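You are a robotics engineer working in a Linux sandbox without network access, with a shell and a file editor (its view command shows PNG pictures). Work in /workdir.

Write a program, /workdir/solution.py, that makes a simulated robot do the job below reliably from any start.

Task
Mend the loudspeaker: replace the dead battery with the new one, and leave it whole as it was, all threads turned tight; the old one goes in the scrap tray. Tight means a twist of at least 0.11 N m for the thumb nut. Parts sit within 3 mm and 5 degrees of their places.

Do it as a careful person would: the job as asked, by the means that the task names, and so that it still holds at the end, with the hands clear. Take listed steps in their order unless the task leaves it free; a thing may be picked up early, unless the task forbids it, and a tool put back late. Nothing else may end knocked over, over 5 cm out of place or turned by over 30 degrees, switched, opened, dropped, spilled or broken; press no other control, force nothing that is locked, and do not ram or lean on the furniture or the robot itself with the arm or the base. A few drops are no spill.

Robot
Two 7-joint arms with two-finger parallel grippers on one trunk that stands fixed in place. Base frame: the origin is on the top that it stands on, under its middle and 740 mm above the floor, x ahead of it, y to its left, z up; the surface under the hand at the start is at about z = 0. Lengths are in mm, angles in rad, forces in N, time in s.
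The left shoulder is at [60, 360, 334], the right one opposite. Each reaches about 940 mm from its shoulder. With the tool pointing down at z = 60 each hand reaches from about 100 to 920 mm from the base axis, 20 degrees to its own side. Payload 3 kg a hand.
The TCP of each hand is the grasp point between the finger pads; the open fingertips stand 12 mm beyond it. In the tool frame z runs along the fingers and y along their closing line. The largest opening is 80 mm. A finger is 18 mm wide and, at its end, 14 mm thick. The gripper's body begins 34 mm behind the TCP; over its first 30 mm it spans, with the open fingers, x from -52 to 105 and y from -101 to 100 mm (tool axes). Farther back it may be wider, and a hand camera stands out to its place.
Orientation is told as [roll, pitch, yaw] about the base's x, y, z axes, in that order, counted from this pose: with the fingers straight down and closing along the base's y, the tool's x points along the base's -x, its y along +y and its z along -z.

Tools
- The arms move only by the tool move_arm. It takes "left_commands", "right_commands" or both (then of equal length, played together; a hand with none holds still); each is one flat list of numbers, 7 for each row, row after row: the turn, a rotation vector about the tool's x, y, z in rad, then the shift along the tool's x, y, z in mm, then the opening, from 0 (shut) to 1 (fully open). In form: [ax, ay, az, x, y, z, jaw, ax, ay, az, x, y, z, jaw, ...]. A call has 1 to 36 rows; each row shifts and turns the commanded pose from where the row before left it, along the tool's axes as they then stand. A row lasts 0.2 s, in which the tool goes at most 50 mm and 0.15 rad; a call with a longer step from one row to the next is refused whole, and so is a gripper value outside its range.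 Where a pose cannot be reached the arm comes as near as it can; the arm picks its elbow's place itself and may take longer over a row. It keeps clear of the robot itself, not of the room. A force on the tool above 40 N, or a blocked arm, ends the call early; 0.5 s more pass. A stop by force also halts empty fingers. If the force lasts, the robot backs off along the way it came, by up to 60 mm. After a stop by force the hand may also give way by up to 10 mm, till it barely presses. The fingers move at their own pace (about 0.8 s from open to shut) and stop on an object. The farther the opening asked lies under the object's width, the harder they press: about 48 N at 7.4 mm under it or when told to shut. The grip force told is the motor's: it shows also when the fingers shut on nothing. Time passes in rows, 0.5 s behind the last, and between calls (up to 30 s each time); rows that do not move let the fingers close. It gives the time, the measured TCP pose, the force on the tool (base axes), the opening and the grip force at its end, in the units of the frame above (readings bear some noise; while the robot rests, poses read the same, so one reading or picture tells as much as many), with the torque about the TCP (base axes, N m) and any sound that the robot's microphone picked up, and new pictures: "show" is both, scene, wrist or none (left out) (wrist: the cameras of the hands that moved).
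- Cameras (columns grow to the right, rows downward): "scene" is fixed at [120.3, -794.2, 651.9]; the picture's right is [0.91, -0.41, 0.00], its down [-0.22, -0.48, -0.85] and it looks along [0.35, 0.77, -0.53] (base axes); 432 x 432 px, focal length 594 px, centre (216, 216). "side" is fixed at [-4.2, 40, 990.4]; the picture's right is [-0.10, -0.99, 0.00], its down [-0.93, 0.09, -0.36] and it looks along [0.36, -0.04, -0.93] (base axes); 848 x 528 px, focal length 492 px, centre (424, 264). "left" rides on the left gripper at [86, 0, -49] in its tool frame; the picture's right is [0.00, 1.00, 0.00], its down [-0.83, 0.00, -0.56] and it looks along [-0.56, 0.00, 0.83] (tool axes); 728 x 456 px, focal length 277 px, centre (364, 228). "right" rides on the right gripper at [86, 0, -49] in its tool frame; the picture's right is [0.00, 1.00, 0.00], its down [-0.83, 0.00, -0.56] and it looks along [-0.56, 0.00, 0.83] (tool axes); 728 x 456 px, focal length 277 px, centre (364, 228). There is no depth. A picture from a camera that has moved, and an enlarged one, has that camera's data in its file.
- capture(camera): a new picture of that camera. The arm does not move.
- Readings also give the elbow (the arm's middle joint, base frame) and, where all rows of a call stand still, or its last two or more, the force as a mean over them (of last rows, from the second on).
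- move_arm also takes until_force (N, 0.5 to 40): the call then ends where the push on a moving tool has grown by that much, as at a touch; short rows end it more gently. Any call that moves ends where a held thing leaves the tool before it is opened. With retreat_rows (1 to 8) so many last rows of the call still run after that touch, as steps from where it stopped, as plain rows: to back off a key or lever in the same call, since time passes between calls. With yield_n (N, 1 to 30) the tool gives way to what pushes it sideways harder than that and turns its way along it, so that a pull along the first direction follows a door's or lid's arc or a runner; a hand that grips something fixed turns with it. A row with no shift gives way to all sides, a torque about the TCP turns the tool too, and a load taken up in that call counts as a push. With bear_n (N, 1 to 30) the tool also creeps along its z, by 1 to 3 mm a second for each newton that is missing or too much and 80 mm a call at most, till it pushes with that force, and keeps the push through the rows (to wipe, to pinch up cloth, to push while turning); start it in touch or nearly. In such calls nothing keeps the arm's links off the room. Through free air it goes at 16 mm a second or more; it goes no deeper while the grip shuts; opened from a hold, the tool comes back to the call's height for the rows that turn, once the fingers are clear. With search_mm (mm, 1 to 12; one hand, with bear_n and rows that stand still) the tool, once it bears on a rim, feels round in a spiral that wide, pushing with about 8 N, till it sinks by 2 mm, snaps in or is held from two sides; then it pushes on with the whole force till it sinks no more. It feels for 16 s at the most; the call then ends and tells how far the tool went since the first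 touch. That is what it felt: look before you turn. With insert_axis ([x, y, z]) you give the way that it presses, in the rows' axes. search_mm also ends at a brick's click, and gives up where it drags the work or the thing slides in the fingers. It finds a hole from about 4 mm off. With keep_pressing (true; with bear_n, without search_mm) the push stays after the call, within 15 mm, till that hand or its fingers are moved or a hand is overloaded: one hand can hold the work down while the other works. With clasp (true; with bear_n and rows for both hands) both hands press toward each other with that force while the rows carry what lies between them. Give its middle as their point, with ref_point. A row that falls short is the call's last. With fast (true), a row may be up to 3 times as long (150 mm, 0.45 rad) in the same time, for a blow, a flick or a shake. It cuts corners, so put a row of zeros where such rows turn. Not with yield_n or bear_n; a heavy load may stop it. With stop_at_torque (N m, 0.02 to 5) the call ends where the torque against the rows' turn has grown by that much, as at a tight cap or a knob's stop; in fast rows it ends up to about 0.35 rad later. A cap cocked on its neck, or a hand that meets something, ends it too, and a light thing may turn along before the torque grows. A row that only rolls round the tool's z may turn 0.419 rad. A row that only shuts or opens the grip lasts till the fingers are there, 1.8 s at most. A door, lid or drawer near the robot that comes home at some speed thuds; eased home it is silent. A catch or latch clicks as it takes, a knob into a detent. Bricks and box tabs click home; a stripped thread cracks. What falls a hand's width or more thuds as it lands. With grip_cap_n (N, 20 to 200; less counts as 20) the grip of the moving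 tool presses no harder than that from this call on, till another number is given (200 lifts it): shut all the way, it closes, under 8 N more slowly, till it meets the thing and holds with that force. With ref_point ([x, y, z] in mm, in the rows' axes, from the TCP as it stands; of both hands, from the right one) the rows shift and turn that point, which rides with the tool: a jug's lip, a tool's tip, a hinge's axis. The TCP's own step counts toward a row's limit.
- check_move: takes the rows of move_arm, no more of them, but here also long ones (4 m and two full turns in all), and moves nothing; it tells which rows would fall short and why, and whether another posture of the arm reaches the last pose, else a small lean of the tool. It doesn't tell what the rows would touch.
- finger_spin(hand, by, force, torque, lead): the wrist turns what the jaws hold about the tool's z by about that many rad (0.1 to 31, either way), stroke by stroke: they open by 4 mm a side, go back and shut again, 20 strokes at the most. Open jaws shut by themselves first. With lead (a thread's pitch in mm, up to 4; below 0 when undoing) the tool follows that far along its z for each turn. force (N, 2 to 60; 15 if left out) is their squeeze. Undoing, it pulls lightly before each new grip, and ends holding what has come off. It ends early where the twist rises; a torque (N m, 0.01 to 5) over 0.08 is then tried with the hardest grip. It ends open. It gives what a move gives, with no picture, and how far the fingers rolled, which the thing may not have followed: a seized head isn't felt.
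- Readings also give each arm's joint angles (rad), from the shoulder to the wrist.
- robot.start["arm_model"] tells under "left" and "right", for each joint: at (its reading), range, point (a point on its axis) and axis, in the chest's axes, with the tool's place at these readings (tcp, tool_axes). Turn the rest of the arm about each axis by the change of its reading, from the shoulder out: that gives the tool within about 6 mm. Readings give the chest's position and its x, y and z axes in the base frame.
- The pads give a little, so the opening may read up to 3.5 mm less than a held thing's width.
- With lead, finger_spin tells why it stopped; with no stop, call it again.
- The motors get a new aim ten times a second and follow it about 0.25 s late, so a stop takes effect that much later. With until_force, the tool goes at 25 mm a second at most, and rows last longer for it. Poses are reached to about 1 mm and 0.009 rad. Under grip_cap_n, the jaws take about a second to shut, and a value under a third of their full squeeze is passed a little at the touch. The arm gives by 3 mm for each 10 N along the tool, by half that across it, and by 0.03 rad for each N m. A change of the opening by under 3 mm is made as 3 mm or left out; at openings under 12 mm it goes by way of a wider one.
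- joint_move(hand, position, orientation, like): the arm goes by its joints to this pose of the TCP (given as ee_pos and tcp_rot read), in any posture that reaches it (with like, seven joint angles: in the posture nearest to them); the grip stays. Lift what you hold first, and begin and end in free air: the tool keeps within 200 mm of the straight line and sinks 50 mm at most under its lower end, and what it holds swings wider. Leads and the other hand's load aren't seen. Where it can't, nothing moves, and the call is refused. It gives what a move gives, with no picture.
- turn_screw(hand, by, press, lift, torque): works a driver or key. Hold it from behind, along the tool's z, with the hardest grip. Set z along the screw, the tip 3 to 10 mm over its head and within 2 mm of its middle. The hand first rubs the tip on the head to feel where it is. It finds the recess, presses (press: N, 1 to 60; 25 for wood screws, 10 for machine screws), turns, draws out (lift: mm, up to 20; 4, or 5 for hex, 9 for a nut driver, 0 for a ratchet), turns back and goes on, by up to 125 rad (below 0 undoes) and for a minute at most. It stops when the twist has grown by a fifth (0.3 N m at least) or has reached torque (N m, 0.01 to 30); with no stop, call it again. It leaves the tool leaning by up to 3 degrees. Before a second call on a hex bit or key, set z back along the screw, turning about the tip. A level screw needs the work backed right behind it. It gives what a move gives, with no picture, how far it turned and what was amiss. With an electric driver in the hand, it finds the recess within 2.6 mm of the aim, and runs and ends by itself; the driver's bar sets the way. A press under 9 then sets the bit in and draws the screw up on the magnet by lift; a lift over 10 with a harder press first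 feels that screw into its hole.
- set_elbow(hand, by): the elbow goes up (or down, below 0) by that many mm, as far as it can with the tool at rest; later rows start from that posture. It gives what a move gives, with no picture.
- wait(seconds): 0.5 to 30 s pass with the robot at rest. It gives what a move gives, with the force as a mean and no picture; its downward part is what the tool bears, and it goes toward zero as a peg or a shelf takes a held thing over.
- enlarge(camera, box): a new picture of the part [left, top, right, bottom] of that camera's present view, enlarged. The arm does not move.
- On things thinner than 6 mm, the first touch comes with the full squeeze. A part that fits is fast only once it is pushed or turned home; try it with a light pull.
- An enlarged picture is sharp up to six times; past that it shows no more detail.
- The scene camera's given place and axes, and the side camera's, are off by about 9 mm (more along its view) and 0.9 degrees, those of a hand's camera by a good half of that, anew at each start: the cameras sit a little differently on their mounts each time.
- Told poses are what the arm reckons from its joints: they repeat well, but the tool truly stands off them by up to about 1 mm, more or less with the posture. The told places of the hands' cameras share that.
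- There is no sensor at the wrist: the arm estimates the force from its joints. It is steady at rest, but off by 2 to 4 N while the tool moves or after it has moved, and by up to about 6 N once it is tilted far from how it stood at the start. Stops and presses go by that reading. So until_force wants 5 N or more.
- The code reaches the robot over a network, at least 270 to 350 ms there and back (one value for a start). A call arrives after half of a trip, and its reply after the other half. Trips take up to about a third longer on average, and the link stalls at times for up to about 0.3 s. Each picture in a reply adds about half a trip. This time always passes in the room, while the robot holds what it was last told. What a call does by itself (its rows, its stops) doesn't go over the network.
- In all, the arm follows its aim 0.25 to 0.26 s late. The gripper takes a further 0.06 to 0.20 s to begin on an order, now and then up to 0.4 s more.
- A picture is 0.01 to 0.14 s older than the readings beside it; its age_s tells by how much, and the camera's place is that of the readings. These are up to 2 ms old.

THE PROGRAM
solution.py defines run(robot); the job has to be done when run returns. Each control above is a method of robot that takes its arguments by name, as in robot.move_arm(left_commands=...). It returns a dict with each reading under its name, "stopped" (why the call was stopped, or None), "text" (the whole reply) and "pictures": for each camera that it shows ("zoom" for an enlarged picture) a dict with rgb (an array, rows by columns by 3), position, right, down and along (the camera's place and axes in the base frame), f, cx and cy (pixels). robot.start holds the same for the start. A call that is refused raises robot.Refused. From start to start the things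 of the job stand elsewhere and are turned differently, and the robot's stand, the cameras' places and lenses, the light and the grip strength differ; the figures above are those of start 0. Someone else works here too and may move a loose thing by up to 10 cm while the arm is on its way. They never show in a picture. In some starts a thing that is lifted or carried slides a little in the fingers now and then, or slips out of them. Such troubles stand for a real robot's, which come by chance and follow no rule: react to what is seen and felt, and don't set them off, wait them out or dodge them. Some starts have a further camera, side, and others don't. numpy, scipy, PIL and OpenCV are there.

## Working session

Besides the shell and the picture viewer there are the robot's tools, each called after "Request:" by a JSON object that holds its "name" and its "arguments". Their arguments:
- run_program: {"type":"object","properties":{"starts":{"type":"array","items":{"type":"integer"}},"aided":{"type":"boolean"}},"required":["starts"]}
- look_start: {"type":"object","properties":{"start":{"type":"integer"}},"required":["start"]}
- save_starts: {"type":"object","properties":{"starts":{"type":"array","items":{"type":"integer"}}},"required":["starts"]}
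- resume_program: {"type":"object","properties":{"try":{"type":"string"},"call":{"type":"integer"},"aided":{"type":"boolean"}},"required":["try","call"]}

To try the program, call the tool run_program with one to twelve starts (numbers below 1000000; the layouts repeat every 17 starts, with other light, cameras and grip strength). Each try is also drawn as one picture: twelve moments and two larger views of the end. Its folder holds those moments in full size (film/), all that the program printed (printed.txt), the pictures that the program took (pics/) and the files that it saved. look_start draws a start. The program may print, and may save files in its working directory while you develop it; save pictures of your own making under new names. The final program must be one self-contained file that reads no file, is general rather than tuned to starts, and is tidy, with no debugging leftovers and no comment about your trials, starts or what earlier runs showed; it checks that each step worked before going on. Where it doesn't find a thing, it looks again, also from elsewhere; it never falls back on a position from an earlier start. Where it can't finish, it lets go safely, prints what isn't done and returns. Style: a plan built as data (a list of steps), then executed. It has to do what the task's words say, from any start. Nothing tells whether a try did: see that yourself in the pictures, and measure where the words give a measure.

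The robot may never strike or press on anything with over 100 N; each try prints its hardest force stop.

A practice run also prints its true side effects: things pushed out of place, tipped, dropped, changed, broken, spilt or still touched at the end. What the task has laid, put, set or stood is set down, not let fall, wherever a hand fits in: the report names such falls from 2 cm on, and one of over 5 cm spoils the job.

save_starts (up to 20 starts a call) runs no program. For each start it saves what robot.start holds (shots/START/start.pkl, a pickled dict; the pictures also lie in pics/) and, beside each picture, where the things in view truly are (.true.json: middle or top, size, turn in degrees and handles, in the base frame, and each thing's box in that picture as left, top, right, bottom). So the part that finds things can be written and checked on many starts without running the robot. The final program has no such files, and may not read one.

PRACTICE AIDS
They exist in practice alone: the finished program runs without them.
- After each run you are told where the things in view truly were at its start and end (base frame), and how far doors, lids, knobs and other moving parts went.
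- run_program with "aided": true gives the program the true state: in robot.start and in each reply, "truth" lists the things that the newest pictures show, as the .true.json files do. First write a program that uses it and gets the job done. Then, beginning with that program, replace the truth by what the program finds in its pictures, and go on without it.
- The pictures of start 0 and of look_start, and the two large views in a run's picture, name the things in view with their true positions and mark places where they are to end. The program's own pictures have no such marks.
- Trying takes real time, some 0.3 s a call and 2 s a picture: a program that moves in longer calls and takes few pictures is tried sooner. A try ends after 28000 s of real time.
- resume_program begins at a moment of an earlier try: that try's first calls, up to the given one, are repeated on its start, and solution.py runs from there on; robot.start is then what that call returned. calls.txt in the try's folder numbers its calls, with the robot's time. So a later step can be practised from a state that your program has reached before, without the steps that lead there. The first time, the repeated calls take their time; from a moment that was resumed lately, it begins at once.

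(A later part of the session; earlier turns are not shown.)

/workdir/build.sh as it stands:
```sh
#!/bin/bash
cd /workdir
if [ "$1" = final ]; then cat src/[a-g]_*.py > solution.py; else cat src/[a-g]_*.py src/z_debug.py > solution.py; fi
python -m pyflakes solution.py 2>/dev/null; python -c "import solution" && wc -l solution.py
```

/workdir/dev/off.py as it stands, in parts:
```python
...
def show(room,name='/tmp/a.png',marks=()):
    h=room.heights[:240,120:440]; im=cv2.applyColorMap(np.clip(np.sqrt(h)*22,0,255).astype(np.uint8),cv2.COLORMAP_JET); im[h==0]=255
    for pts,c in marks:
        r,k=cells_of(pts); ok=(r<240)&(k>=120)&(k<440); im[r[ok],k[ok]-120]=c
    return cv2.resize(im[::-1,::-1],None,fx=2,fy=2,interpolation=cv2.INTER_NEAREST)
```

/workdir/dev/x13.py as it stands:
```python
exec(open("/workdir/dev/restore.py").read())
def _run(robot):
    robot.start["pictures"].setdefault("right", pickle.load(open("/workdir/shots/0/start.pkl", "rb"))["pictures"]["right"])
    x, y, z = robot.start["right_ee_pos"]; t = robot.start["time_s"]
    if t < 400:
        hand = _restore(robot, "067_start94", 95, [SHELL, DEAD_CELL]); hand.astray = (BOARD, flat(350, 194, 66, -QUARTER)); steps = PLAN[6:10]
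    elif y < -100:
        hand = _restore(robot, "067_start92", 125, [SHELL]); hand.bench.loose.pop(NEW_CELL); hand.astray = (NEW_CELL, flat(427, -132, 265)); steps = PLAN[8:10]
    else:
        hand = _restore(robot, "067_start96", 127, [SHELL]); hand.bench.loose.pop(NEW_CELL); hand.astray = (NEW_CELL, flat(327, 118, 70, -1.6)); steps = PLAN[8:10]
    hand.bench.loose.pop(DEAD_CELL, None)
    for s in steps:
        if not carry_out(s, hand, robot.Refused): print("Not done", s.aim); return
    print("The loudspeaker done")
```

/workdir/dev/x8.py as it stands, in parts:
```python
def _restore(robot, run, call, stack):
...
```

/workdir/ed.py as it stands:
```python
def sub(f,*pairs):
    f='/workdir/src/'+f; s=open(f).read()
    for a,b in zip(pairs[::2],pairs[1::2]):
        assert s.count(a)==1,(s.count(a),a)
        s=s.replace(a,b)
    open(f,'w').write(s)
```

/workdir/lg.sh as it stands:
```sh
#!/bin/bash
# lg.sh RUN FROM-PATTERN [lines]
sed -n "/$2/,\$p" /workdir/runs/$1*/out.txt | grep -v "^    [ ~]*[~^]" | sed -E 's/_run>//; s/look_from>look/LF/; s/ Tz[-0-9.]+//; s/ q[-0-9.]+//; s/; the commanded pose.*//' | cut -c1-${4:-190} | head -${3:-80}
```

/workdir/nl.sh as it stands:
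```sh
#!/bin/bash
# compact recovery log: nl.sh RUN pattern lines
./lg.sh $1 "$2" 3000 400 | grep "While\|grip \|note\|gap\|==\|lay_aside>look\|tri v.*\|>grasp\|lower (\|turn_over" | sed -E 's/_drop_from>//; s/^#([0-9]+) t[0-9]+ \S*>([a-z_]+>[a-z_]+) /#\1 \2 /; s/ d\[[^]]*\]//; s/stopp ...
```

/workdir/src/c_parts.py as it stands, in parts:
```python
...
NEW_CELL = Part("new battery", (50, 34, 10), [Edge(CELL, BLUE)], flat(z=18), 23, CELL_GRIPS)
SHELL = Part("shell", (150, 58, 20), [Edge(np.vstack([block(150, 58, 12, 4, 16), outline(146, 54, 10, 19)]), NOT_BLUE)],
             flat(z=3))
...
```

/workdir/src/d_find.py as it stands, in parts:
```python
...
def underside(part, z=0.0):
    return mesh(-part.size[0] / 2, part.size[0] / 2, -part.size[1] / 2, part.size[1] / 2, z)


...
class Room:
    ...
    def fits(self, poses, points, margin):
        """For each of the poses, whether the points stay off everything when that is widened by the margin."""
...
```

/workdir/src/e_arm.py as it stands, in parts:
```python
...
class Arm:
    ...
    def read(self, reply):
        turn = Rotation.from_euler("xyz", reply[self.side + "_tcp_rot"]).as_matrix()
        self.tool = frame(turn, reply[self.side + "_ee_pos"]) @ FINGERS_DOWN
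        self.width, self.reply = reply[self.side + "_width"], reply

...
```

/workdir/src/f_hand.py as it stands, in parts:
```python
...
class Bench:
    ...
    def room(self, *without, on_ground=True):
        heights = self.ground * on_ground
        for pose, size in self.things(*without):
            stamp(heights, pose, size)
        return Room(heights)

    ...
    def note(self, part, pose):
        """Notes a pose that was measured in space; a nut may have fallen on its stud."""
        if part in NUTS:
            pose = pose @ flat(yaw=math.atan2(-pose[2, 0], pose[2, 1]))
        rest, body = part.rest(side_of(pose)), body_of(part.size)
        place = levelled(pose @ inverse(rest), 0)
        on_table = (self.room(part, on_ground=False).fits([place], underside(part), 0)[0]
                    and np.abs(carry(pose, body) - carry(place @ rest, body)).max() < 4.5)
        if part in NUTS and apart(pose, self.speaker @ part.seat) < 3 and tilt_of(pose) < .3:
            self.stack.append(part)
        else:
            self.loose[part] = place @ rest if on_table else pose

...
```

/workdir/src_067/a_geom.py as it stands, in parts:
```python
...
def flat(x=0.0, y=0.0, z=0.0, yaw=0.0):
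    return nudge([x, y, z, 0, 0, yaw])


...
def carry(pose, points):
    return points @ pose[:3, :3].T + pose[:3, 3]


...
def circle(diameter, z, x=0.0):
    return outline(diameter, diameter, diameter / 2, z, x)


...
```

```bash
cd /workdir; ./lg.sh 069_start92 "==" 60 210; echo; ./nl.sh 068_start94 "==" 40; grep -n "stopped in" runs/068_start94/out.txt | cut -c1-250
```

```text
== put in the new battery
#1 t470 survey>look_down>LF (287.0 -15.0 360.3 | 89.8 t17.1) d[-0.2, 0.5, 0.3] F[0.5, -1.6, -0.1] w79.8
     spot v4 cover (288.5 292.2 -0.0 | -90.3 t0.0)
     spot v4 right nut NOT SEEN
     spot v4 left nut NOT SEEN
     spot v4 driver plate (189.4 -53.2 -0.0 | 0.2 t0.0)
     spot v4 board (370.0 216.5 -0.0 | -89.9 t0.0)
     spot v4 scrap tray (325.5 -127.2 0.0 | 73.4 t0.0)
#2 t474 recover>locate>look_down>LF (427.2 -132.0 319.7 | 89.8 t17.1) d[0.2, 0.0, -0.3] F[-2.0, 0.1, 0.2] w79.8
#3 t477 recover>locate>look_down>LF (397.0 -41.2 319.7 | 89.8 t17.1) d[0.0, 0.8, -0.3] F[0.2, -1.9, 0.5] w79.8
#4 t480 recover>locate>look_down>LF (477.5 -221.9 320.0 | 89.8 t17.1) d[0.5, 0.1, 0.0] F[-1.4, -0.4, -0.5] w79.8
     tri v5 new battery ['(418.5 -111.5 6.9 | 148.7 t12.5) a0.99', '(305.5 57.2 9.4 | 83.6 t102.1) a0.82', '(284.0 166.9 10.7 | -2.9 t122.2) a0.38'] TRUE [([419.0, -114.0, 5.0], -30.0, 0, [0.0, 10.0])]
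#5 t487 recover>locate>look_round>LF (417.8 -111.4 176.9 | 60.0 t0.2) d[-0.7, 0.1, 0.0] F[-0.5, -0.1, 1.1] w79.8
#6 t492 recover>locate>look_round>LF (347.0 -70.7 156.1 | 150.1 t28.6) d[-0.9, 0.1, 0.0] F[0.0, -0.3, 1.2] w79.8
#7 t499 recover>locate>look_round>LF (418.6 -111.3 177.2 | 0.0 t0.1) d[0.1, 0.2, 0.3] F[-0.9, -1.4, 0.8] w79.8
     tri v8 new battery ['(419.6 -113.6 6.8 | 150.5 t9.7) a0.96'] TRUE [([419.0, -114.0, 5.0], -30.0, 0, [0.0, 10.0])]
     fit v8 new battery (418.8 -113.3 1.8 | 150.5 t9.7) -> (418.7 -113.3 2.2 | 150.7 t11.7) a0.91 TRUE [419.0, -114.0] -30.0 0 z0.0
     fit v8 new battery (418.8 -113.3 1.8 | -29.5 t9.7) -> (418.7 -113.3 2.2 | -29.3 t11.7) a0.91 TRUE [419.0, -114.0] -30.0 0 z0.0
     fit v8 new battery (420.4 -113.9 11.7 | -8.2 t170.3) -> (420.5 -114.0 12.0 | -11.8 t168.3) a0.91 TRUE [419.0, -114.0] -30.0 0 z0.0
     fit v8 new battery (420.4 -113.9 11.7 | 171.8 t170.3) -> (420.5 -114.0 12.0 | 168.2 t168.3) a0.91 TRUE [419.0, -114.0] -30.0 0 z0.0
     note new battery (418.7 -113.3 2.2 | -29.3 t11.7)
     grip 6 0 False c116.6
     grip 6 0 False c116.6
#8 t509 recover>set_right>inspect>LF (422.1 -111.0 86.9 | 151.8 t5.9) d[0.2, 3.5, 7.7] F[-5.2, 2.4, 18.7] w79.8
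     fit v11 new battery (418.7 -113.3 2.2 | -29.3 t11.7) -> (418.8 -113.8 2.2 | -29.3 t11.7) a0.63 TRUE [419.0, -114.0] -30.0 0 z0.0
     grip 6 0 False c115.6
#9 t513 recover>set_right>grasp (421.6 -117.9 52.6 | 150.7 t6.2) d[-0.4, -2.9, 33.4] F[-0.2, -0.6, 0.7] w43.8 stopped in row 9: TOUCH
While trying to put in the new battery: the fingers met something on their way to the new battery.
#10 t518 survey>look_down>LF (291.3 -10.8 358.8 | 89.8 t18.6) d[4.1, 4.7, -1.2] F[0.1, -1.4, 0.0] w79.8
     spot v12 cover (288.2 291.5 -0.0 | -90.3 t0.0)
     spot v12 right nut NOT SEEN
     spot v12 left nut NOT SEEN
     spot v12 driver plate (189.2 -53.6 -0.0 | 0.2 t0.0)
     spot v12 board (369.5 215.9 -0.0 | -89.8 t0.0)
     spot v12 scrap tray (325.3 -127.5 -0.0 | 73.3 t0.0)
#11 t523 fit>bring>inspect_speaker>LF (265.9 123.2 102.9 | 90.0 t34.9) d[-1.0, -0.3, -0.1] F[-1.5, -1.1, 1.5] w79.8
     fit v13 shell (267.2 80.5 3.0 | -89.6 t0.0) -> (267.1 80.5 3.0 | -89.6 t0.0) a0.98 TRUE [268.0, 80.0] -90.0 0 z3.0
     grip 0 0 True c116.6
     grip 0 0 True c116.6
#12 t529 fit>bring>fetch>inspect>LF (421.4 -116.1 78.7 | 150.7 t11.9) d[-0.6, -1.1, -0.5] F[-0.4, -0.4, 0.6] w79.8
     fit v14 new battery (418.8 -113.8 2.2 | -29.3 t11.7) -> (417.9 -113.2 2.2 | -28.9 t11.7) a0.64 TRUE [419.0, -114.0] -30.0 0 z0.0
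     grip 0 0 True c115.6
     grip 7 0 False c116.6
     grip 7 0 False c116.6
#13 t534 fit>bring>fetch>set_right>inspect>LF (432.1 -119.6 76.2 | 151.4 t5.7) d[0.7, 0.6, -0.6] F[-1.8, 0.1, 0.3] w79.8
     fit v15 new battery (417.9 -113.2 2.2 | -28.9 t11.7) -> (418.2 -113.4 2.2 | -29.6 t11.7) a0.60 TRUE [419.0, -114.0] -30.0 0 z0.0
     grip 7 0 False c115.6
#14 t539 fit>bring>fetch>set_right>grasp (431.1 -120.7 16.2 | 150.6 t5.7) d[-0.6, -0.2, -0.6] F[-1.5, 0.5, 2.7] w43.8
#15 t541 fit>bring>fetch>set_right>grasp>look (432.0 -120.6 15.8 | 150.3 t5.7) d[0.3, -0.1, -1.0] F[-0.8, 0.0, 0.4] w33.0
     fit v16 new battery (418.2 -113.4 2.2 | -29.6 t11.7) -> (417.7 -113.4 2.2 | -29.1 t11.7) a0.45 TRUE [420.0, -114.0] -31.0 0 z0.0
     fit v16 new battery (417.7 -113.4 2.2 | -29.1 t11.7) -> (417.6 -113.4 2.1 | -29.1 t11.6) a0.47 TRUE [420.0, -114.0] -31.0 0 z0.0
#16 t549 fit>bring>fetch>set_right>lay_aside>touch_down>lower>LF (203.8 80.9 239.5 | 179.6 t16.9) d[0.8, 0.6, -0.0] F[-0.9, 0.4, 0.9] w33.0
#17 t552 fit>bring>fetch>set_right>lay_aside>touch_down>lower>LF (203.7 80.3 71.7 | 179.6 t16.9) d[0.7, -0.0, 0.2] F[0.0, -0.1, -0.6] w33.0
     fit v17 new battery (190.6 80.0 55.1 | 0.4 t0.1) -> (190.6 80.1 55.2 | 0.4 t0.1) a0.48 TRUE [192.0, 81.0] -1.0 11 z48.0
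     fit v17 new battery (190.6 80.0 55.1 | 0.4 t0.1) -> (190.6 80.0 55.1 | 0.4 t0.1) a0.48 TRUE [192.0, 81.0] -1.0 11 z48.0
#18 t556 fit>bring>fetch>set_right>lay_aside>touch_down>lower (203.7 81.5 23.0 | 179.5 t16.8) d[0.7, 1.2, 11.5] F[-0.4, -0.2, 2.2] w33.0 stopped in row 17: TOUCH
#19 t558 fit>bring>fetch>set_right>lay_aside>touch_down>lower (203.2 80.8 15.7 | 179.3 t16.5) d[0.2, 0.5, 4.2] F[-0.2, 1.9, 0.9] w33.0 stopped in row 6: TOUCH
     gap -0.7
#20 t560 fit>bring>fetch>set_right>lay_aside>let_go (203.1 80.8 15.6 | 179.4 t17.0) d[0.1, 0.5, -0.1] F[0.0, 0.2, 0.3] w42.9
#21 t561 fit>bring>fetch>set_right>lay_aside>look (203.3 80.3 75.1 | 179.4 t17.0) d[0.3, -0.0, -0.6] F[-1.7, 1.5, -0.4] w42.9

== take out the board
     tri v4 board ['(337.6 128.2 37.9 | 91.3 t102.5) a0.69'] TRUE [<340, 129, 31 y-90 t76>]
     tri v7 board ['(336.8 129.1 29.5 | 90 t103.6) a0.67'] TRUE [<340, 129, 31 y-90 t76>]
     note board (336.1 129.1 29.3 | -90.2 t76.1)
     grip 140 3 True c3
     grip 140 3 True c3
     grip 140 3 True c2
#9 set_right>grasp (333.4 96.8 45.5 | 92.2 t22.1) F[-0.5, -2.6, 2.3] w11.9
#10 grasp>look (333 97 45.5 | 92.2 t22) F[-2.5, -1.2, 1.8] w1
#11 t373 recover>set_right>turn_over>LF (319.1 -210.1 315.7 | 90.2 t17.3) F[-1.6, -1.6, -0.4] w1
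#12 turn_over>swing (320.2 -59.5 499.9 | 0.3 t90) F[-1.7, 0.1, -0.4] w79.9
#13 turn_over>go (320.5 -59.7 299.7 | 89.7 t90) F[-1.9, 1, -1.3] w79.9
#14 set_right>turn_over (318.6 -149.3 315.7 | 90.2 t17.3) F[-1.2, -1.5, 0.7] w1
#15 turn_over>go (319.7 -60.1 300.1 | 89.3 t90) F[-4.2, 1.2, -0.7] w1.4
#16 turn_over>let_go (319.5 -149.5 315.9 | 90.4 t17.3) F[-1.8, -1.3, -1.3] w11.2
#17 t388 recover>set_right>turn_over>LF (318.2 -150.3 369.4 | 90.4 t17.3) F[-2.7, -2.5, 1.1] w79.9
#18 turn_over>go (320.4 -59.9 299.8 | -0.6 t90) F[-1.1, 0.1, 0.2] w1.4
#19 turn_over>look (318.3 -150.3 369.4 | 90.4 t17.3) F[-2.8, -2.5, 1.1] w79.9
#20 turn_over>grasp (320.3 -150.5 310 | 89.5 t16.9) F[-2.9, 1.6, 1.3] w54.1
#21 grasp>look (320.3 -150.5 310 | 89.5 t16.9) F[-2.9, 1.4, 1.4] w42.8
#22 turn_over>go (319.7 -20.8 500.1 | -0.3 t89.9) F[-2.2, 1.4, -1.1] w79.6
#23 turn_over>swing (140.2 310.6 790.2 | -31.3 t0.3) F[-0.2, -0.1, -0.2] w79.6
#25 touch_down>lower (386.1 -203.2 14.4 | -179.3 t16.8) F[-1.2, -1.6, -1] w42.8 the force on the tool passed its limit at 40 N (the readings are from after the stop)
#26 touch_down>lower (386.3 -203.1 14.3 | -179.4 t16.8) F[-1.3, 0.1, 1.2] w42.8 TOUCH
     gap 3.4
#29 lay_aside>look (385.6 -203.5 74.1 | -179.4 t16.8) F[-1.1, -1.5, -0.2] w52.7
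     grip 0 0 True c0
     grip 0 0 True c0
     grip 0 0 True c-1
== put the dead battery in the scrap tray
#33 take_out>grasp (319.3 129.3 35 | 90.2 t0.2) F[-0.4, -0.7, 1.8] w43.9
#34 grasp>look (319.1 129.4 35 | 90.2 t0.1) F[-0.5, -1.4, 2.6] w32.6
#37 t450 scrap>lower (430.8 -92.3 20.8 | 77.1 t0.4) F[0, 0.2, 2.2] w32.6 TOUCH
     gap -0.2
== put in the new battery
     grip 8 0 False c9.8
     grip 8 0 False c9.8
     grip 44 0 False c6.8
     grip 44 0 False c6.8
     grip 8 0 False c9.8
52:#25 t413 _run>recover>set_right>lay_aside>touch_down>lower (386.1 -203.2 14.4 | -179.3 t16.8) d[0.4, 0.8, 8.8] F[-1.2, -1.6, -1.0] Tz-0.26 w42.8 q-0.4 stopped in row 18: the force on the tool passed its limit at 40 N (the readings are from after t
53:#26 t415 _run>recover>set_right>lay_aside>touch_down>lower (386.3 -203.1 14.3 | -179.4 t16.8) d[0.6, 0.9, 8.7] F[-1.3, 0.1, 1.2] Tz-0.26 w42.8 q-0.4 stopped in row 3: TOUCH
86:#37 t450 _run>scrap>lower (430.8 -92.3 20.8 | 77.1 t0.4) d[1.2, 0.2, 4.8] F[0.0, 0.2, 2.2] Tz-0.18 w32.6 q0.0 stopped in row 16: TOUCH
125:#49 t498 _run>fit>bring>fetch>lay_aside>touch_down>lower (236.1 -77.7 18.0 | 89.6 t34.8) d[0.7, 0.6, 5.2] F[-0.6, 2.1, 0.2] Tz-0.26 w49.0 q0.3 stopped in row 20: TOUCH
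142:#56 t520 _run>fit>insert>lower (319.2 129.9 34.9 | 90.3 t0.2) d[0.6, 0.1, 4.9] F[-1.6, -0.7, 1.7] Tz-0.08 w32.6 q0.2 stopped in row 12: TOUCH
169:#65 t552 _run>fit>insert>lower (319.3 130.8 44.1 | -0.1 t0.1) d[0.6, 0.8, 4.7] F[-1.7, 0.3, 1.8] Tz-0.09 w10.5 q0.0 stopped in row 17: TOUCH
```

View /workdir/runs/069_start92/film.png

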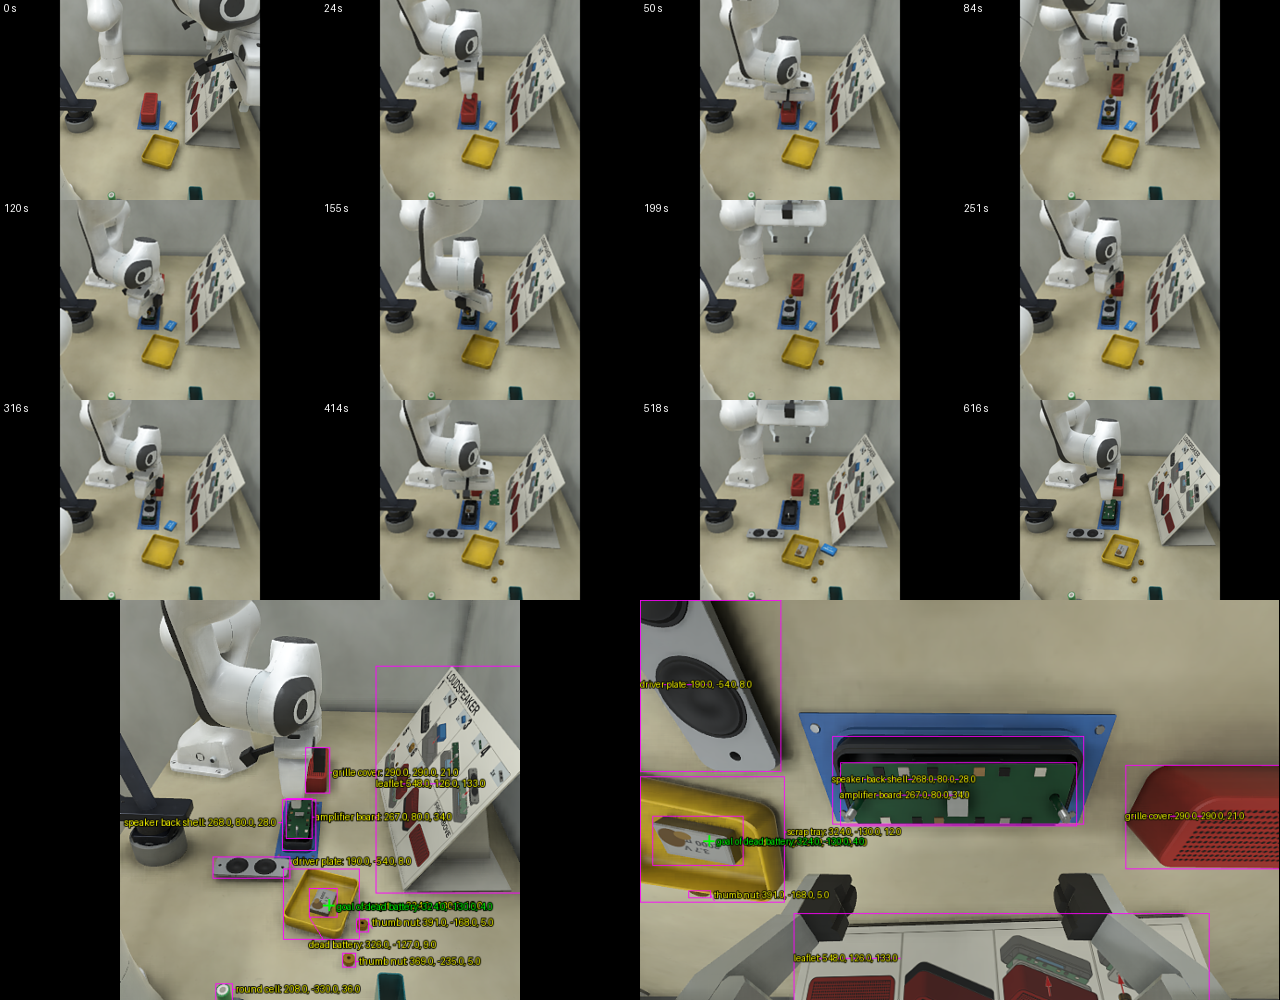

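```bash
cd /workdir; cat > _e.py <<'EOF'
from ed import sub
sub('f_hand.py', '''        on_table = (self.room(part, on_ground=False).fits([place], underside(part), 0)[0]
                    and np.abs(carry(pose, body) - carry(place @ rest, body)).max() < 4.5)
''', '''        error = np.abs(carry(pose, body) - carry(place @ rest, body)).max()
        on_table = error < 9 and self.room(part, on_ground=error > 4.5).fits([place], underside(part), 0)[0]
''')
EOF
python3 _e.py; ./mk.sh dev/x13.py; ./lg.sh 070_start96 "==" 70 200
```

```text
== put in the new battery
#1 t466 survey>look_down>LF (337.3 34.4 359.5 | 90.0 t17.1) d[-0.7, -0.1, -0.5] F[-0.1, -0.7, -0.2] w80.0
     spot v4 cover (205.4 125.8 -0.0 | -90.1 t0.0)
     spot v4 right nut NOT SEEN
     spot v4 left nut NOT SEEN
     spot v4 driver plate (280.9 275.9 -0.0 | 0.6 t0.0)
     spot v4 board (414.8 -100.3 -0.0 | -89.6 t0.0)
     spot v4 scrap tray (298.4 -105.2 -0.0 | -78.9 t0.0)
#2 t469 recover>locate>look_down>LF (326.3 85.7 320.2 | 90.0 t17.0) d[-0.7, -0.3, 0.2] F[-0.1, 0.8, -0.1] w80.0
#3 t472 recover>locate>look_down>LF (296.6 175.9 320.3 | 90.0 t17.0) d[-0.4, -0.1, 0.3] F[0.1, 0.6, -0.2] w80.0
#4 t475 recover>locate>look_down>LF (377.0 -3.8 319.6 | 90.0 t17.0) d[0.0, 0.2, -0.4] F[-0.8, 0.7, 0.9] w80.0
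     tri v5 new battery ['(430.7 83.0 8.4 | 53.0 t14.0) a0.98', '(356.0 128.3 -2.7 | 65.8 t84.8) a0.81', '(355.5 155.7 4.9 | 72.0 t85.3) a0.82'] TRUE [([430.0, 83.0, 5.0], -128.0, 180, [0.0, 10.0])]
#5 t482 recover>locate>look_round>LF (393.1 105.1 87.2 | 150.1 t28.7) d[-0.3, 0.5, -0.1] F[-0.9, -0.7, 0.7] w80.0
#6 t489 recover>locate>look_round>LF (430.6 83.8 98.2 | 0.0 t0.1) d[-0.1, 0.8, -0.2] F[0.2, -0.5, 0.5] w80.0
#7 t492 recover>locate>look_round>LF (431.1 82.9 178.4 | 30.0 t0.4) d[0.4, -0.1, 0.0] F[-0.3, -0.1, 0.6] w80.0
     tri v8 new battery ['(430.6 83.3 4.5 | 52.1 t0.9) a0.98'] TRUE [([430.0, 83.0, 5.0], -128.0, 180, [0.0, 10.0])]
     fit v8 new battery (430.7 83.3 -0.5 | 52.1 t0.9) -> (430.7 83.3 -0.5 | 52.1 t1.2) a0.87 TRUE [430.0, 83.0] -128.0 180 z0.0
     fit v8 new battery (430.7 83.3 -0.5 | -127.9 t0.9) -> (430.7 83.3 -0.5 | -127.9 t1.1) a0.87 TRUE [430.0, 83.0] -128.0 180 z0.0
     fit v8 new battery (430.6 83.4 9.5 | 38.5 t179.1) -> (430.5 83.4 9.5 | 38.9 t178.8) a0.87 TRUE [430.0, 83.0] -128.0 180 z0.0
     fit v8 new battery (430.6 83.4 9.5 | -141.5 t179.1) -> (430.5 83.4 9.5 | -142.9 t178.9) a0.87 TRUE [430.0, 83.0] -128.0 180 z0.0
     note new battery (430.7 83.3 10.0 | 0.0 t180.0)
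     grip 129 2 True c116.5
     grip 129 2 True c116.5
#8 t503 recover>set_right>inspect>LF (438.2 94.0 111.8 | -128.0 t0.0) d[-0.1, 0.9, 0.6] F[-0.9, -0.8, 0.4] w80.0
#9 t505 recover>set_right>inspect>LF (438.1 93.4 73.8 | -128.0 t0.0) d[-0.2, 0.3, 0.3] F[0.8, -0.7, -0.7] w80.0
     fit v11 new battery (430.7 83.3 10.0 | 0.0 t180.0) -> (430.5 83.0 10.0 | 54.8 t180.0) a0.97 TRUE [430.0, 83.0] -128.0 180 z0.0
     grip 129 2 True c115.5
#10 t509 recover>set_right>grasp (438.3 93.4 31.2 | -127.8 t0.4) d[0.1, 0.5, 17.7] F[-0.9, 0.8, -0.3] w44.1 stopped in row 13: TOUCH
While trying to put in the new battery: the fingers met something on their way to the new battery.
#11 t516 survey>look_down>LF (337.9 33.9 361.1 | 90.2 t17.1) d[-0.1, -0.6, 1.1] F[0.0, -0.3, 1.2] w80.0
     spot v12 cover (205.7 126.6 -0.0 | -90.0 t0.0)
     spot v12 right nut NOT SEEN
     spot v12 left nut (371.2 319.6 0.0 | 180.0 t0.0)
     spot v12 driver plate (281.1 276.6 -0.0 | 0.9 t0.0)
     spot v12 board (415.1 -99.6 -0.0 | -89.6 t0.0)
     spot v12 scrap tray (298.8 -104.6 -0.0 | -78.8 t0.0)
#12 t521 fit>bring>inspect_speaker>LF (317.4 174.4 103.9 | 90.0 t34.1) d[-0.5, 0.9, 0.9] F[-0.5, 1.0, 0.8] w80.0
     fit v13 shell (318.0 130.5 3.0 | -89.8 t0.0) -> (317.8 130.4 3.0 | -90.1 t0.0) a1.00 TRUE [318.0, 130.0] -90.0 0 z3.0
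     grip 134 2 True c116.6
     grip 134 2 True c116.6
#13 t525 fit>bring>fetch>inspect>LF (423.0 73.3 73.6 | 52.0 t0.2) d[0.2, 0.1, 0.1] F[-0.1, -0.6, -0.1] w80.0
     fit v14 new battery (430.5 83.0 10.0 | 54.8 t180.0) -> (430.3 82.7 10.0 | 43.4 t180.0) a1.00 TRUE [430.0, 83.0] -128.0 180 z0.0
     grip 134 2 True c115.6
     grip 134 2 True c116.6
     grip 134 2 True c116.6
#14 t529 fit>bring>fetch>set_right>inspect>LF (422.3 73.6 73.0 | 52.1 t0.3) d[-0.2, 0.8, -0.5] F[-0.3, 0.4, 0.3] w80.0
     fit v15 new battery (430.3 82.7 10.0 | 43.4 t180.0) -> (430.1 82.9 10.0 | 47.0 t180.0) a1.00 TRUE [430.0, 83.0] -128.0 180 z0.0
     grip 134 2 True c115.6
#15 t533 fit>bring>fetch>set_right>grasp (422.2 73.6 13.3 | 52.1 t0.3) d[-0.2, 0.6, -0.2] F[0.0, -0.2, 0.4] w44.1
#16 t536 fit>bring>fetch>set_right>grasp>look (422.2 73.5 13.5 | 52.1 t0.3) d[-0.2, 0.5, -0.0] F[0.3, -0.1, 0.5] w33.1
     fit v16 new battery (430.1 82.9 10.0 | 47.0 t180.0) -> (430.0 83.2 10.0 | 38.1 t180.0) a0.85 TRUE [430.0, 83.0] -128.0 180 z0.0
     fit v16 new battery (430.0 83.2 10.0 | 38.1 t180.0) -> (429.9 83.1 10.1 | -14.1 t179.8) a0.83 TRUE [430.0, 83.0] -128.0 180 z0.0
#17 t542 fit>bring>fetch>set_right>turn_over>LF (320.1 -149.9 307.0 | 90.6 t0.5) d[0.1, -0.4, -1.5] F[-0.5, -0.2, -1.1] w33.1
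     fit v17 new battery (320.1 -137.6 303.6 | 149.8 t179.8) -> (320.1 -137.9 303.8 | 144.6 t179.8) a0.86 TRUE [320.0, -137.0] -90.0 180 z294.0
     fit v17 new battery (320.1 -137.6 303.6 | 149.8 t179.8) -> (320.1 -137.6 303.6 | 149.8 t179.8) a0.86 TRUE [320.0, -137.0] -90.0 180 z294.0
#18 t546 fit>bring>fetch>set_right>turn_over>swing (320.3 -59.5 499.9 | -0.1 t90.1) d[180.2, -369.3, -290.4] F[0.1, 2.5, 0.7] w80.0
#19 t549 fit>bring>fetch>set_right>turn_over>go (319.9 -60.0 299.7 | -89.9 t90.0) d[-0.1, 0.0, -0.3] F[1.5, 0.4, 0.3] w80.0
#20 t552 fit>bring>fetch>set_right>turn_over (319.7 -90.1 308.9 | 90.6 t0.5) d[-0.3, -0.6, 0.4] F[-0.4, -1.0, -0.5] w33.1
#21 t554 fit>bring>fetch>set_right>turn_over>go (319.4 -60.1 300.1 | -90.0 t90.0) d[-0.6, -0.1, 0.1] F[0.9, 0.2, 0.6] w33.1
#22 t556 fit>bring>fetch>set_right>turn_over>let_go (319.7 -90.4 309.0 | 90.6 t0.6) d[-0.3, -0.9, 0.1] F[-0.5, -1.2, 0.4] w42.9
#23 t558 fit>bring>fetch>set_right>turn_over>LF (319.2 -90.8 371.1 | 89.8 t17.5) d[-0.8, -1.3, 0.5] F[0.3, -0.2, -0.6] w80.0
#24 t561 fit>bring>fetch>set_right>turn_over>go (320.2 -60.2 300.4 | 90.2 t90.0) d[0.2, -0.2, 0.4] F[-0.1, 0.7, -2.1] w33.1
#25 t562 fit>bring>fetch>set_right>turn_over>look (319.2 -90.7 371.1 | 89.8 t17.5) d[-0.5, -0.5, 0.3] F[0.2, -0.3, -0.6] w80.0
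     fit v19 new battery (320.0 -77.0 295.0 | -90.0 t0.0) -> (320.1 -79.1 295.0 | -90.7 t0.3) a0.90 TRUE [320.0, -78.0] -90.0 0 z295.0
#26 t567 fit>bring>fetch>set_right>turn_over>grasp (320.2 -92.0 310.7 | 89.3 t17.4) d[0.4, -0.5, 0.1] F[-1.2, -0.5, 1.3] w44.1
#27 t569 fit>bring>fetch>set_right>turn_over>grasp>look (320.1 -92.0 311.0 | 89.3 t17.1) d[0.3, -0.5, 0.4] F[-1.7, 0.8, 1.5] w33.1
     fit v20 new battery (320.1 -79.1 295.0 | -90.7 t0.3) -> (320.2 -79.8 295.0 | -90.1 t0.3) a0.92 TRUE [320.0, -78.0] -90.0 0 z295.0
     fit v20 new battery (320.2 -79.8 295.0 | -90.1 t0.3) -> (320.2 -79.5 294.8 | -90.1 t0.3) a0.96 TRUE [320.0, -78.0] -90.0 0 z295.0
#28 t572 fit>bring>fetch>set_right>turn_over>go (319.5 -20.0 501.1 | 90.0 t89.9) d[-0.5, 0.0, 1.1] F[0.7, 0.1, -1.0] w80.0
#29 t575 fit>bring>fetch>set_right>turn_over>swing (140.1 310.6 790.5 | -31.6 t0.2) d[-179.9, 330.6, 290.5] F[1.3, 0.3, -0.8] w80.0
```

Request:
{"name": "resume_program", "arguments": {"try": "067_start92", "call": 125, "aided": true}}

```text
start 92: the program ran to its end; ended at 803 s after 78 calls; force stops 0; side effects: sp scrap is still touched; picture: runs/071_start92/film.png
truly, at the start (base frame, mm): new battery middle [355.0, 6.0, 5.0], turned 64.0 degrees; grille cover middle [268.0, 80.0, 40.0], turned -90.0 degrees; scrap tray top [324.0, -130.0, 4.0], turned -107.0 degrees; leaflet middle [514.0, 119.0, 133.0], turned -93.0 degrees; power bank sleeve middle [418.0, -375.0, 41.0], turned -90.0 degrees; scrap tray middle [324.0, -130.0, 12.0], turned 73.0 degrees; speaker back shell middle [268.0, 80.0, 28.0], turned -90.0 degrees; round cell middle [208.0, -330.0, 36.0], turned -90.0 degrees; round cell middle [208.0, -364.0, 36.0], turned -90.0 degrees
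truly, at the end (base frame, mm): new battery middle [400.0, -153.0, 5.0], turned -25.0 degrees; amplifier board middle [371.0, 214.0, 5.0], turned -90.0 degrees; driver plate middle [190.0, -54.0, 8.0], turned 0.0 degrees; thumb nut middle [369.0, -235.0, 5.0], turned -148.0 degrees; thumb nut middle [388.0, -176.0, 5.0], turned 46.0 degrees; grille cover middle [290.0, 290.0, 21.0], turned -90.0 degrees; dead battery middle [326.0, -127.0, 9.0], turned -107.0 degrees; scrap tray top [325.0, -129.0, 4.0], turned -107.0 degrees; scrap tray middle [325.0, -129.0, 12.0], turned 73.0 degrees; power bank sleeve middle [418.0, -375.0, 41.0], turned -90.0 degrees; round cell middle [208.0, -330.0, 36.0], turned -90.0 degrees; speaker back shell middle [268.0, 80.0, 28.0], turned -90.0 degrees; round cell middle [208.0, -364.0, 36.0], turned -90.0 degrees; upper cell spacer middle [353.0, -440.0, 12.0], turned -90.0 degrees; lower cell spacer middle [288.0, -440.0, 7.0], turned -90.0 degrees; round cell middle [208.0, -398.0, 36.0], turned -90.0 degrees
While trying to put in the new battery: the fingers met something on their way to the new battery.
While trying to put in the new battery: the fingers met something on their way to the new battery.
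While trying to put in the new battery: the fingers missed the new battery.
While trying to put in the new battery: the fingers missed the new battery.
While trying to put in the new battery: the fingers met something on their way to the new battery.
While trying to put in the new battery: the fingers met something on their way to the new battery.
While trying to put in the new battery: the fingers met something on their way to the new battery.
While trying to put in the new battery: the fingers met something on their way to the new battery.
While trying to put in the new battery: the fingers met something on their way to the new battery.
While trying to put in the new battery: the fingers met something on their way to the new battery.
While trying to put in the new battery: the fingers met something on their way to the new battery.
While trying to put in the new battery: the fingers met something on their way to the new battery. cpu 39
```

```bash
cd /workdir; ./lg.sh 071_start92 "note new" 400 200 | grep -v "spot v\|survey\|shell\|inspect_speaker\|-> .*t1[67]" | head -70; cat dev/off.py; cat dev/t_show.py | head -30
```

```text
     note new battery (418.8 -112.5 2.9 | -30.1 t14.0)
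     grip 6 0 False c116.6
     grip 6 0 False c116.6
#8 t508 recover>set_right>inspect>LF (422.5 -111.0 87.9 | 150.7 t3.7) d[-0.0, 3.3, 8.2] F[-5.8, 1.9, 20.5] w79.8
     fit v11 new battery (418.8 -112.5 2.9 | -30.1 t14.0) -> (418.8 -113.7 2.9 | -29.1 t14.0) a0.61 TRUE [419.0, -114.0] -30.0 0 z0.0
     grip 6 0 False c115.6
#9 t511 recover>set_right>grasp (421.6 -117.3 67.1 | 151.0 t4.2) d[-1.0, -1.8, 47.4] F[-0.5, 0.3, 0.2] w43.5 stopped in row 5: TOUCH
While trying to put in the new battery: the fingers met something on their way to the new battery.
     grip 0 0 True c116.6
     grip 0 0 True c116.6
#12 t527 fit>bring>fetch>inspect>LF (422.4 -116.5 79.9 | 151.0 t14.1) d[-0.2, -1.0, 0.2] F[-2.1, -0.4, 3.5] w79.5
     fit v14 new battery (418.8 -113.7 2.9 | -29.1 t14.0) -> (417.9 -113.0 2.9 | -29.3 t14.0) a0.62 TRUE [419.0, -114.0] -30.0 0 z0.0
     grip 0 0 True c115.6
     grip 7 0 False c116.6
     grip 7 0 False c116.6
#13 t532 fit>bring>fetch>set_right>inspect>LF (432.0 -120.2 79.6 | 150.9 t3.1) d[0.1, 0.3, 2.8] F[-2.7, 0.5, 5.5] w79.5
     fit v15 new battery (417.9 -113.0 2.9 | -29.3 t14.0) -> (418.1 -113.5 2.9 | -29.0 t14.0) a0.60 TRUE [419.0, -114.0] -30.0 0 z0.0
     grip 7 0 False c115.6
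#14 t535 fit>bring>fetch>set_right>grasp (432.0 -120.9 71.1 | 151.1 t3.2) d[-0.1, -0.0, 54.3] F[-0.5, 0.1, -0.4] w43.5 stopped in row 5: TOUCH
While trying to put in the new battery: the fingers met something on their way to the new battery.
     grip 0 0 True c116.6
     grip 0 0 True c116.6
#17 t551 fit>bring>fetch>inspect>LF (421.1 -116.5 79.7 | 150.9 t14.4) d[-0.8, -1.3, 0.0] F[-0.4, 0.5, 0.5] w79.5
     fit v18 new battery (418.1 -113.5 2.9 | -29.0 t14.0) -> (418.0 -113.2 2.9 | -28.8 t14.0) a0.60 TRUE [419.0, -114.0] -30.0 0 z0.0
     grip 0 0 True c115.6
     grip 8 0 False c116.6
     grip 8 0 False c116.6
#18 t557 fit>bring>fetch>set_right>inspect>LF (410.3 -108.9 83.5 | 151.5 t3.4) d[-1.3, 0.4, 0.9] F[0.6, -0.1, 1.6] w79.5
     fit v19 new battery (418.0 -113.2 2.9 | -28.8 t14.0) -> (418.6 -113.7 2.9 | -28.8 t14.0) a0.59 TRUE [419.0, -114.0] -30.0 0 z0.0
     grip 8 0 False c115.6
#19 t561 fit>bring>fetch>set_right>grasp (411.8 -111.0 22.9 | 151.6 t3.4) d[-0.4, -1.2, 0.3] F[-1.9, 0.5, 3.1] w43.5
#20 t563 fit>bring>fetch>set_right>grasp>look (412.1 -111.0 22.9 | 151.3 t3.6) d[-0.1, -1.2, 0.3] F[-0.4, 0.5, 0.4] w0.0
#21 t564 fit>bring>fetch>set_right>grasp (412.1 -110.9 23.0 | 151.3 t3.5) d[-0.1, -1.1, 0.4] F[-0.3, 0.7, 0.1] w44.4
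While trying to put in the new battery: the fingers missed the new battery.
     grip 0 0 True c116.6
     grip 0 0 True c116.6
#25 t583 fit>bring>fetch>inspect>LF (422.1 -115.8 78.5 | 151.4 t14.3) d[-0.3, -0.4, -1.2] F[0.1, -0.3, 1.1] w80.1
     fit v23 new battery (418.6 -113.7 2.9 | -28.8 t14.0) -> (413.9 -122.0 2.9 | -27.9 t14.0) a0.58 TRUE [415.0, -122.0] -29.0 0 z0.0
     grip 0 0 True c115.6
     grip 6 0 False c116.6
     grip 6 0 False c116.6
#26 t588 fit>bring>fetch>set_right>inspect>LF (417.0 -124.0 79.4 | 152.3 t3.0) d[-0.7, -0.4, -0.3] F[-1.3, 0.0, 1.1] w80.1
     fit v24 new battery (413.9 -122.0 2.9 | -27.9 t14.0) -> (414.2 -122.2 2.9 | -27.9 t14.0) a0.62 TRUE [415.0, -122.0] -29.0 0 z0.0
     grip 6 0 False c115.6
#27 t593 fit>bring>fetch>set_right>grasp (418.4 -124.0 21.8 | 152.3 t3.2) d[0.4, -0.2, 2.1] F[-0.3, 0.3, -0.9] w44.1 stopped in row 15: TOUCH
#28 t594 fit>bring>fetch>set_right>grasp (418.3 -124.1 21.9 | 152.3 t3.2) d[-0.1, -0.1, -0.4] F[-0.3, 0.4, -0.9] w44.1
#29 t596 fit>bring>fetch>set_right>grasp>look (418.0 -124.1 22.6 | 152.3 t3.2) d[-0.4, -0.1, 0.3] F[-1.1, 0.3, 2.2] w0.0
#30 t597 fit>bring>fetch>set_right>grasp (418.0 -124.0 22.1 | 152.3 t3.2) d[-0.4, 0.0, -0.2] F[-0.1, 0.4, 0.5] w43.5
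While trying to put in the new battery: the fingers missed the new battery.
     grip 0 0 True c116.6
     grip 0 0 True c116.6
#33 t614 fit>bring>fetch>inspect>LF (417.8 -124.6 79.0 | 152.1 t14.2) d[-0.2, -0.8, -0.7] F[0.7, -0.7, 1.3] w80.1
     fit v28 new battery (414.2 -122.2 2.9 | -27.9 t14.0) -> (414.2 -122.2 2.9 | -27.9 t14.0) a0.00
#34 t620 fit>bring>fetch>inspect>find>locate>look_down>LF (415.6 -132.4 319.7 | 90.3 t17.1) d[1.4, -0.4, -0.3] F[-0.4, -0.3, -0.5] w80.1
#35 t622 fit>bring>fetch>inspect>find>locate>look_down>LF (383.6 -42.1 320.2 | 90.1 t17.1) d[-0.6, -0.1, 0.2] F[0.1, -1.6, 0.1] w80.1
#36 t625 fit>bring>fetch>inspect>find>locate>look_down>LF (464.4 -222.1 319.9 | 90.1 t17.2) d[0.2, -0.1, -0.1] F[-1.2, -0.7, -0.4] w80.1
     tri v29 new battery ['(398.9 -152.2 4.7 | 154.7 t10.6) a1.00', '(303.7 55.3 4.1 | 87.4 t100.7) a0.83', '(306.3 84.8 13.5 | 88.5 t101.0) a0.83'] TRUE [([400.0, -153.0, 5.0], -25.0, 0, [0.0, 10.0])
#37 t632 fit>bring>fetch>inspect>find>locate>look_round>LF (398.0 -152.4 94.7 | 89.8 t0.3) d[-0.9, -0.2, 0.0] F[-1.3, 0.5, 1.2] w80.1
#38 t638 fit>bring>fetch>inspect>find>locate>look_round>LF (398.2 -152.4 95.1 | -180.0 t0.2) d[-0.7, -0.2, 0.4] F[-1.0, 1.1, 1.2] w80.1
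#39 t645 fit>bring>fetch>inspect>find>locate>look_round>LF (397.9 -152.0 94.9 | 0.0 t0.2) d[-1.0, 0.2, 0.2] F[-1.1, 0.0, 0.1] w80.1
     tri v32 new battery ['(399.7 -153.0 5.1 | 154.7 t1.1) a0.72'] TRUE [([400.0, -153.0, 5.0], -25.0, 0, [0.0, 10.0])]
     fit v32 new battery (399.8 -152.9 0.1 | 154.7 t1.1) -> (399.8 -152.9 0.1 | 154.7 t1.0) a0.67 TRUE [400.0, -153.0] -25.0 0 z0.0
     fit v32 new battery (399.8 -152.9 0.1 | -25.3 t1.1) -> (399.8 -152.9 0.1 | -25.3 t1.0) a0.67 TRUE [400.0, -153.0] -25.0 0 z0.0
     note new battery (399.8 -152.9 0.1 | -25.3 t1.0)
     grip 24 0 False c39.7
#40 t652 fit>bring>fetch>inspect>LF (398.9 -152.9 77.0 | 64.5 t0.7) d[-0.7, 0.2, -0.4] F[-0.7, 0.2, 0.9] w80.1
     fit v35 new battery (399.8 -152.9 0.1 | -25.3 t1.0) -> (400.0 -152.8 0.1 | -25.8 t1.0) a0.87 TRUE [400.0, -153.0] -25.0 0 z0.0
     grip 24 0 False c38.7
     grip 24 0 False c36.7
     grip 24 0 False c36.7
exec(open('dev/lib.py').read())
_LOG={}
exec(open('dev/restore.py').read())
class FakeRobot:
    start=pickle.load(open('shots/0/start.pkl','rb'))
def show(room,name='/tmp/a.png',marks=()):
    h=room.heights[:240,120:440]; im=cv2.applyColorMap(np.clip(np.sqrt(h)*22,0,255).astype(np.uint8),cv2.COLORMAP_JET); im[h==0]=255
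    for pts,c in marks:
        r,k=cells_of(pts); ok=(r<240)&(k>=120)&(k<440); im[r[ok],k[ok]-120]=c
    return cv2.resize(im[::-1,::-1],None,fx=2,fy=2,interpolation=cv2.INTER_NEAREST)
exec(open('dev/lib.py').read())
ims=[]
for f in SETS[:12]:
    L=pickle.load(open(f,'rb'))
    im=L[1]['rgb'][...,::-1].copy(); cv2.putText(im,f[5:17],(5,25),0,.8,(0,0,255),2); ims.append(cv2.resize(im,None,fx=.75,fy=.75,interpolation=cv2.INTER_AREA))
cv2.imwrite('v/a.png',np.vstack([np.hstack(ims[i:i+3]) for i in (0,3,6,9)]))
```

```bash
cd /workdir; ./build.sh >/dev/null; cat > /tmp/t.py <<'EOF'
exec(open('dev/off.py').read())
ims=[]
for run,call,xy in (("067_start92",125,(419,-114)),("067_start96",127,(430,83)),("067_start94",95,(414,163))):
    hand=_restore(FakeRobot,run,call,[SHELL]); b=hand.bench
    ims.append(show(b.room(NEW_CELL),marks=[(carry(flat(*xy),circle(30,0)),(0,0,0))]))
cv2.imwrite('v/a.png',np.vstack([im[:400] for im in ims]))
EOF
python3 /tmp/t.py
```

```text
(no output)
```

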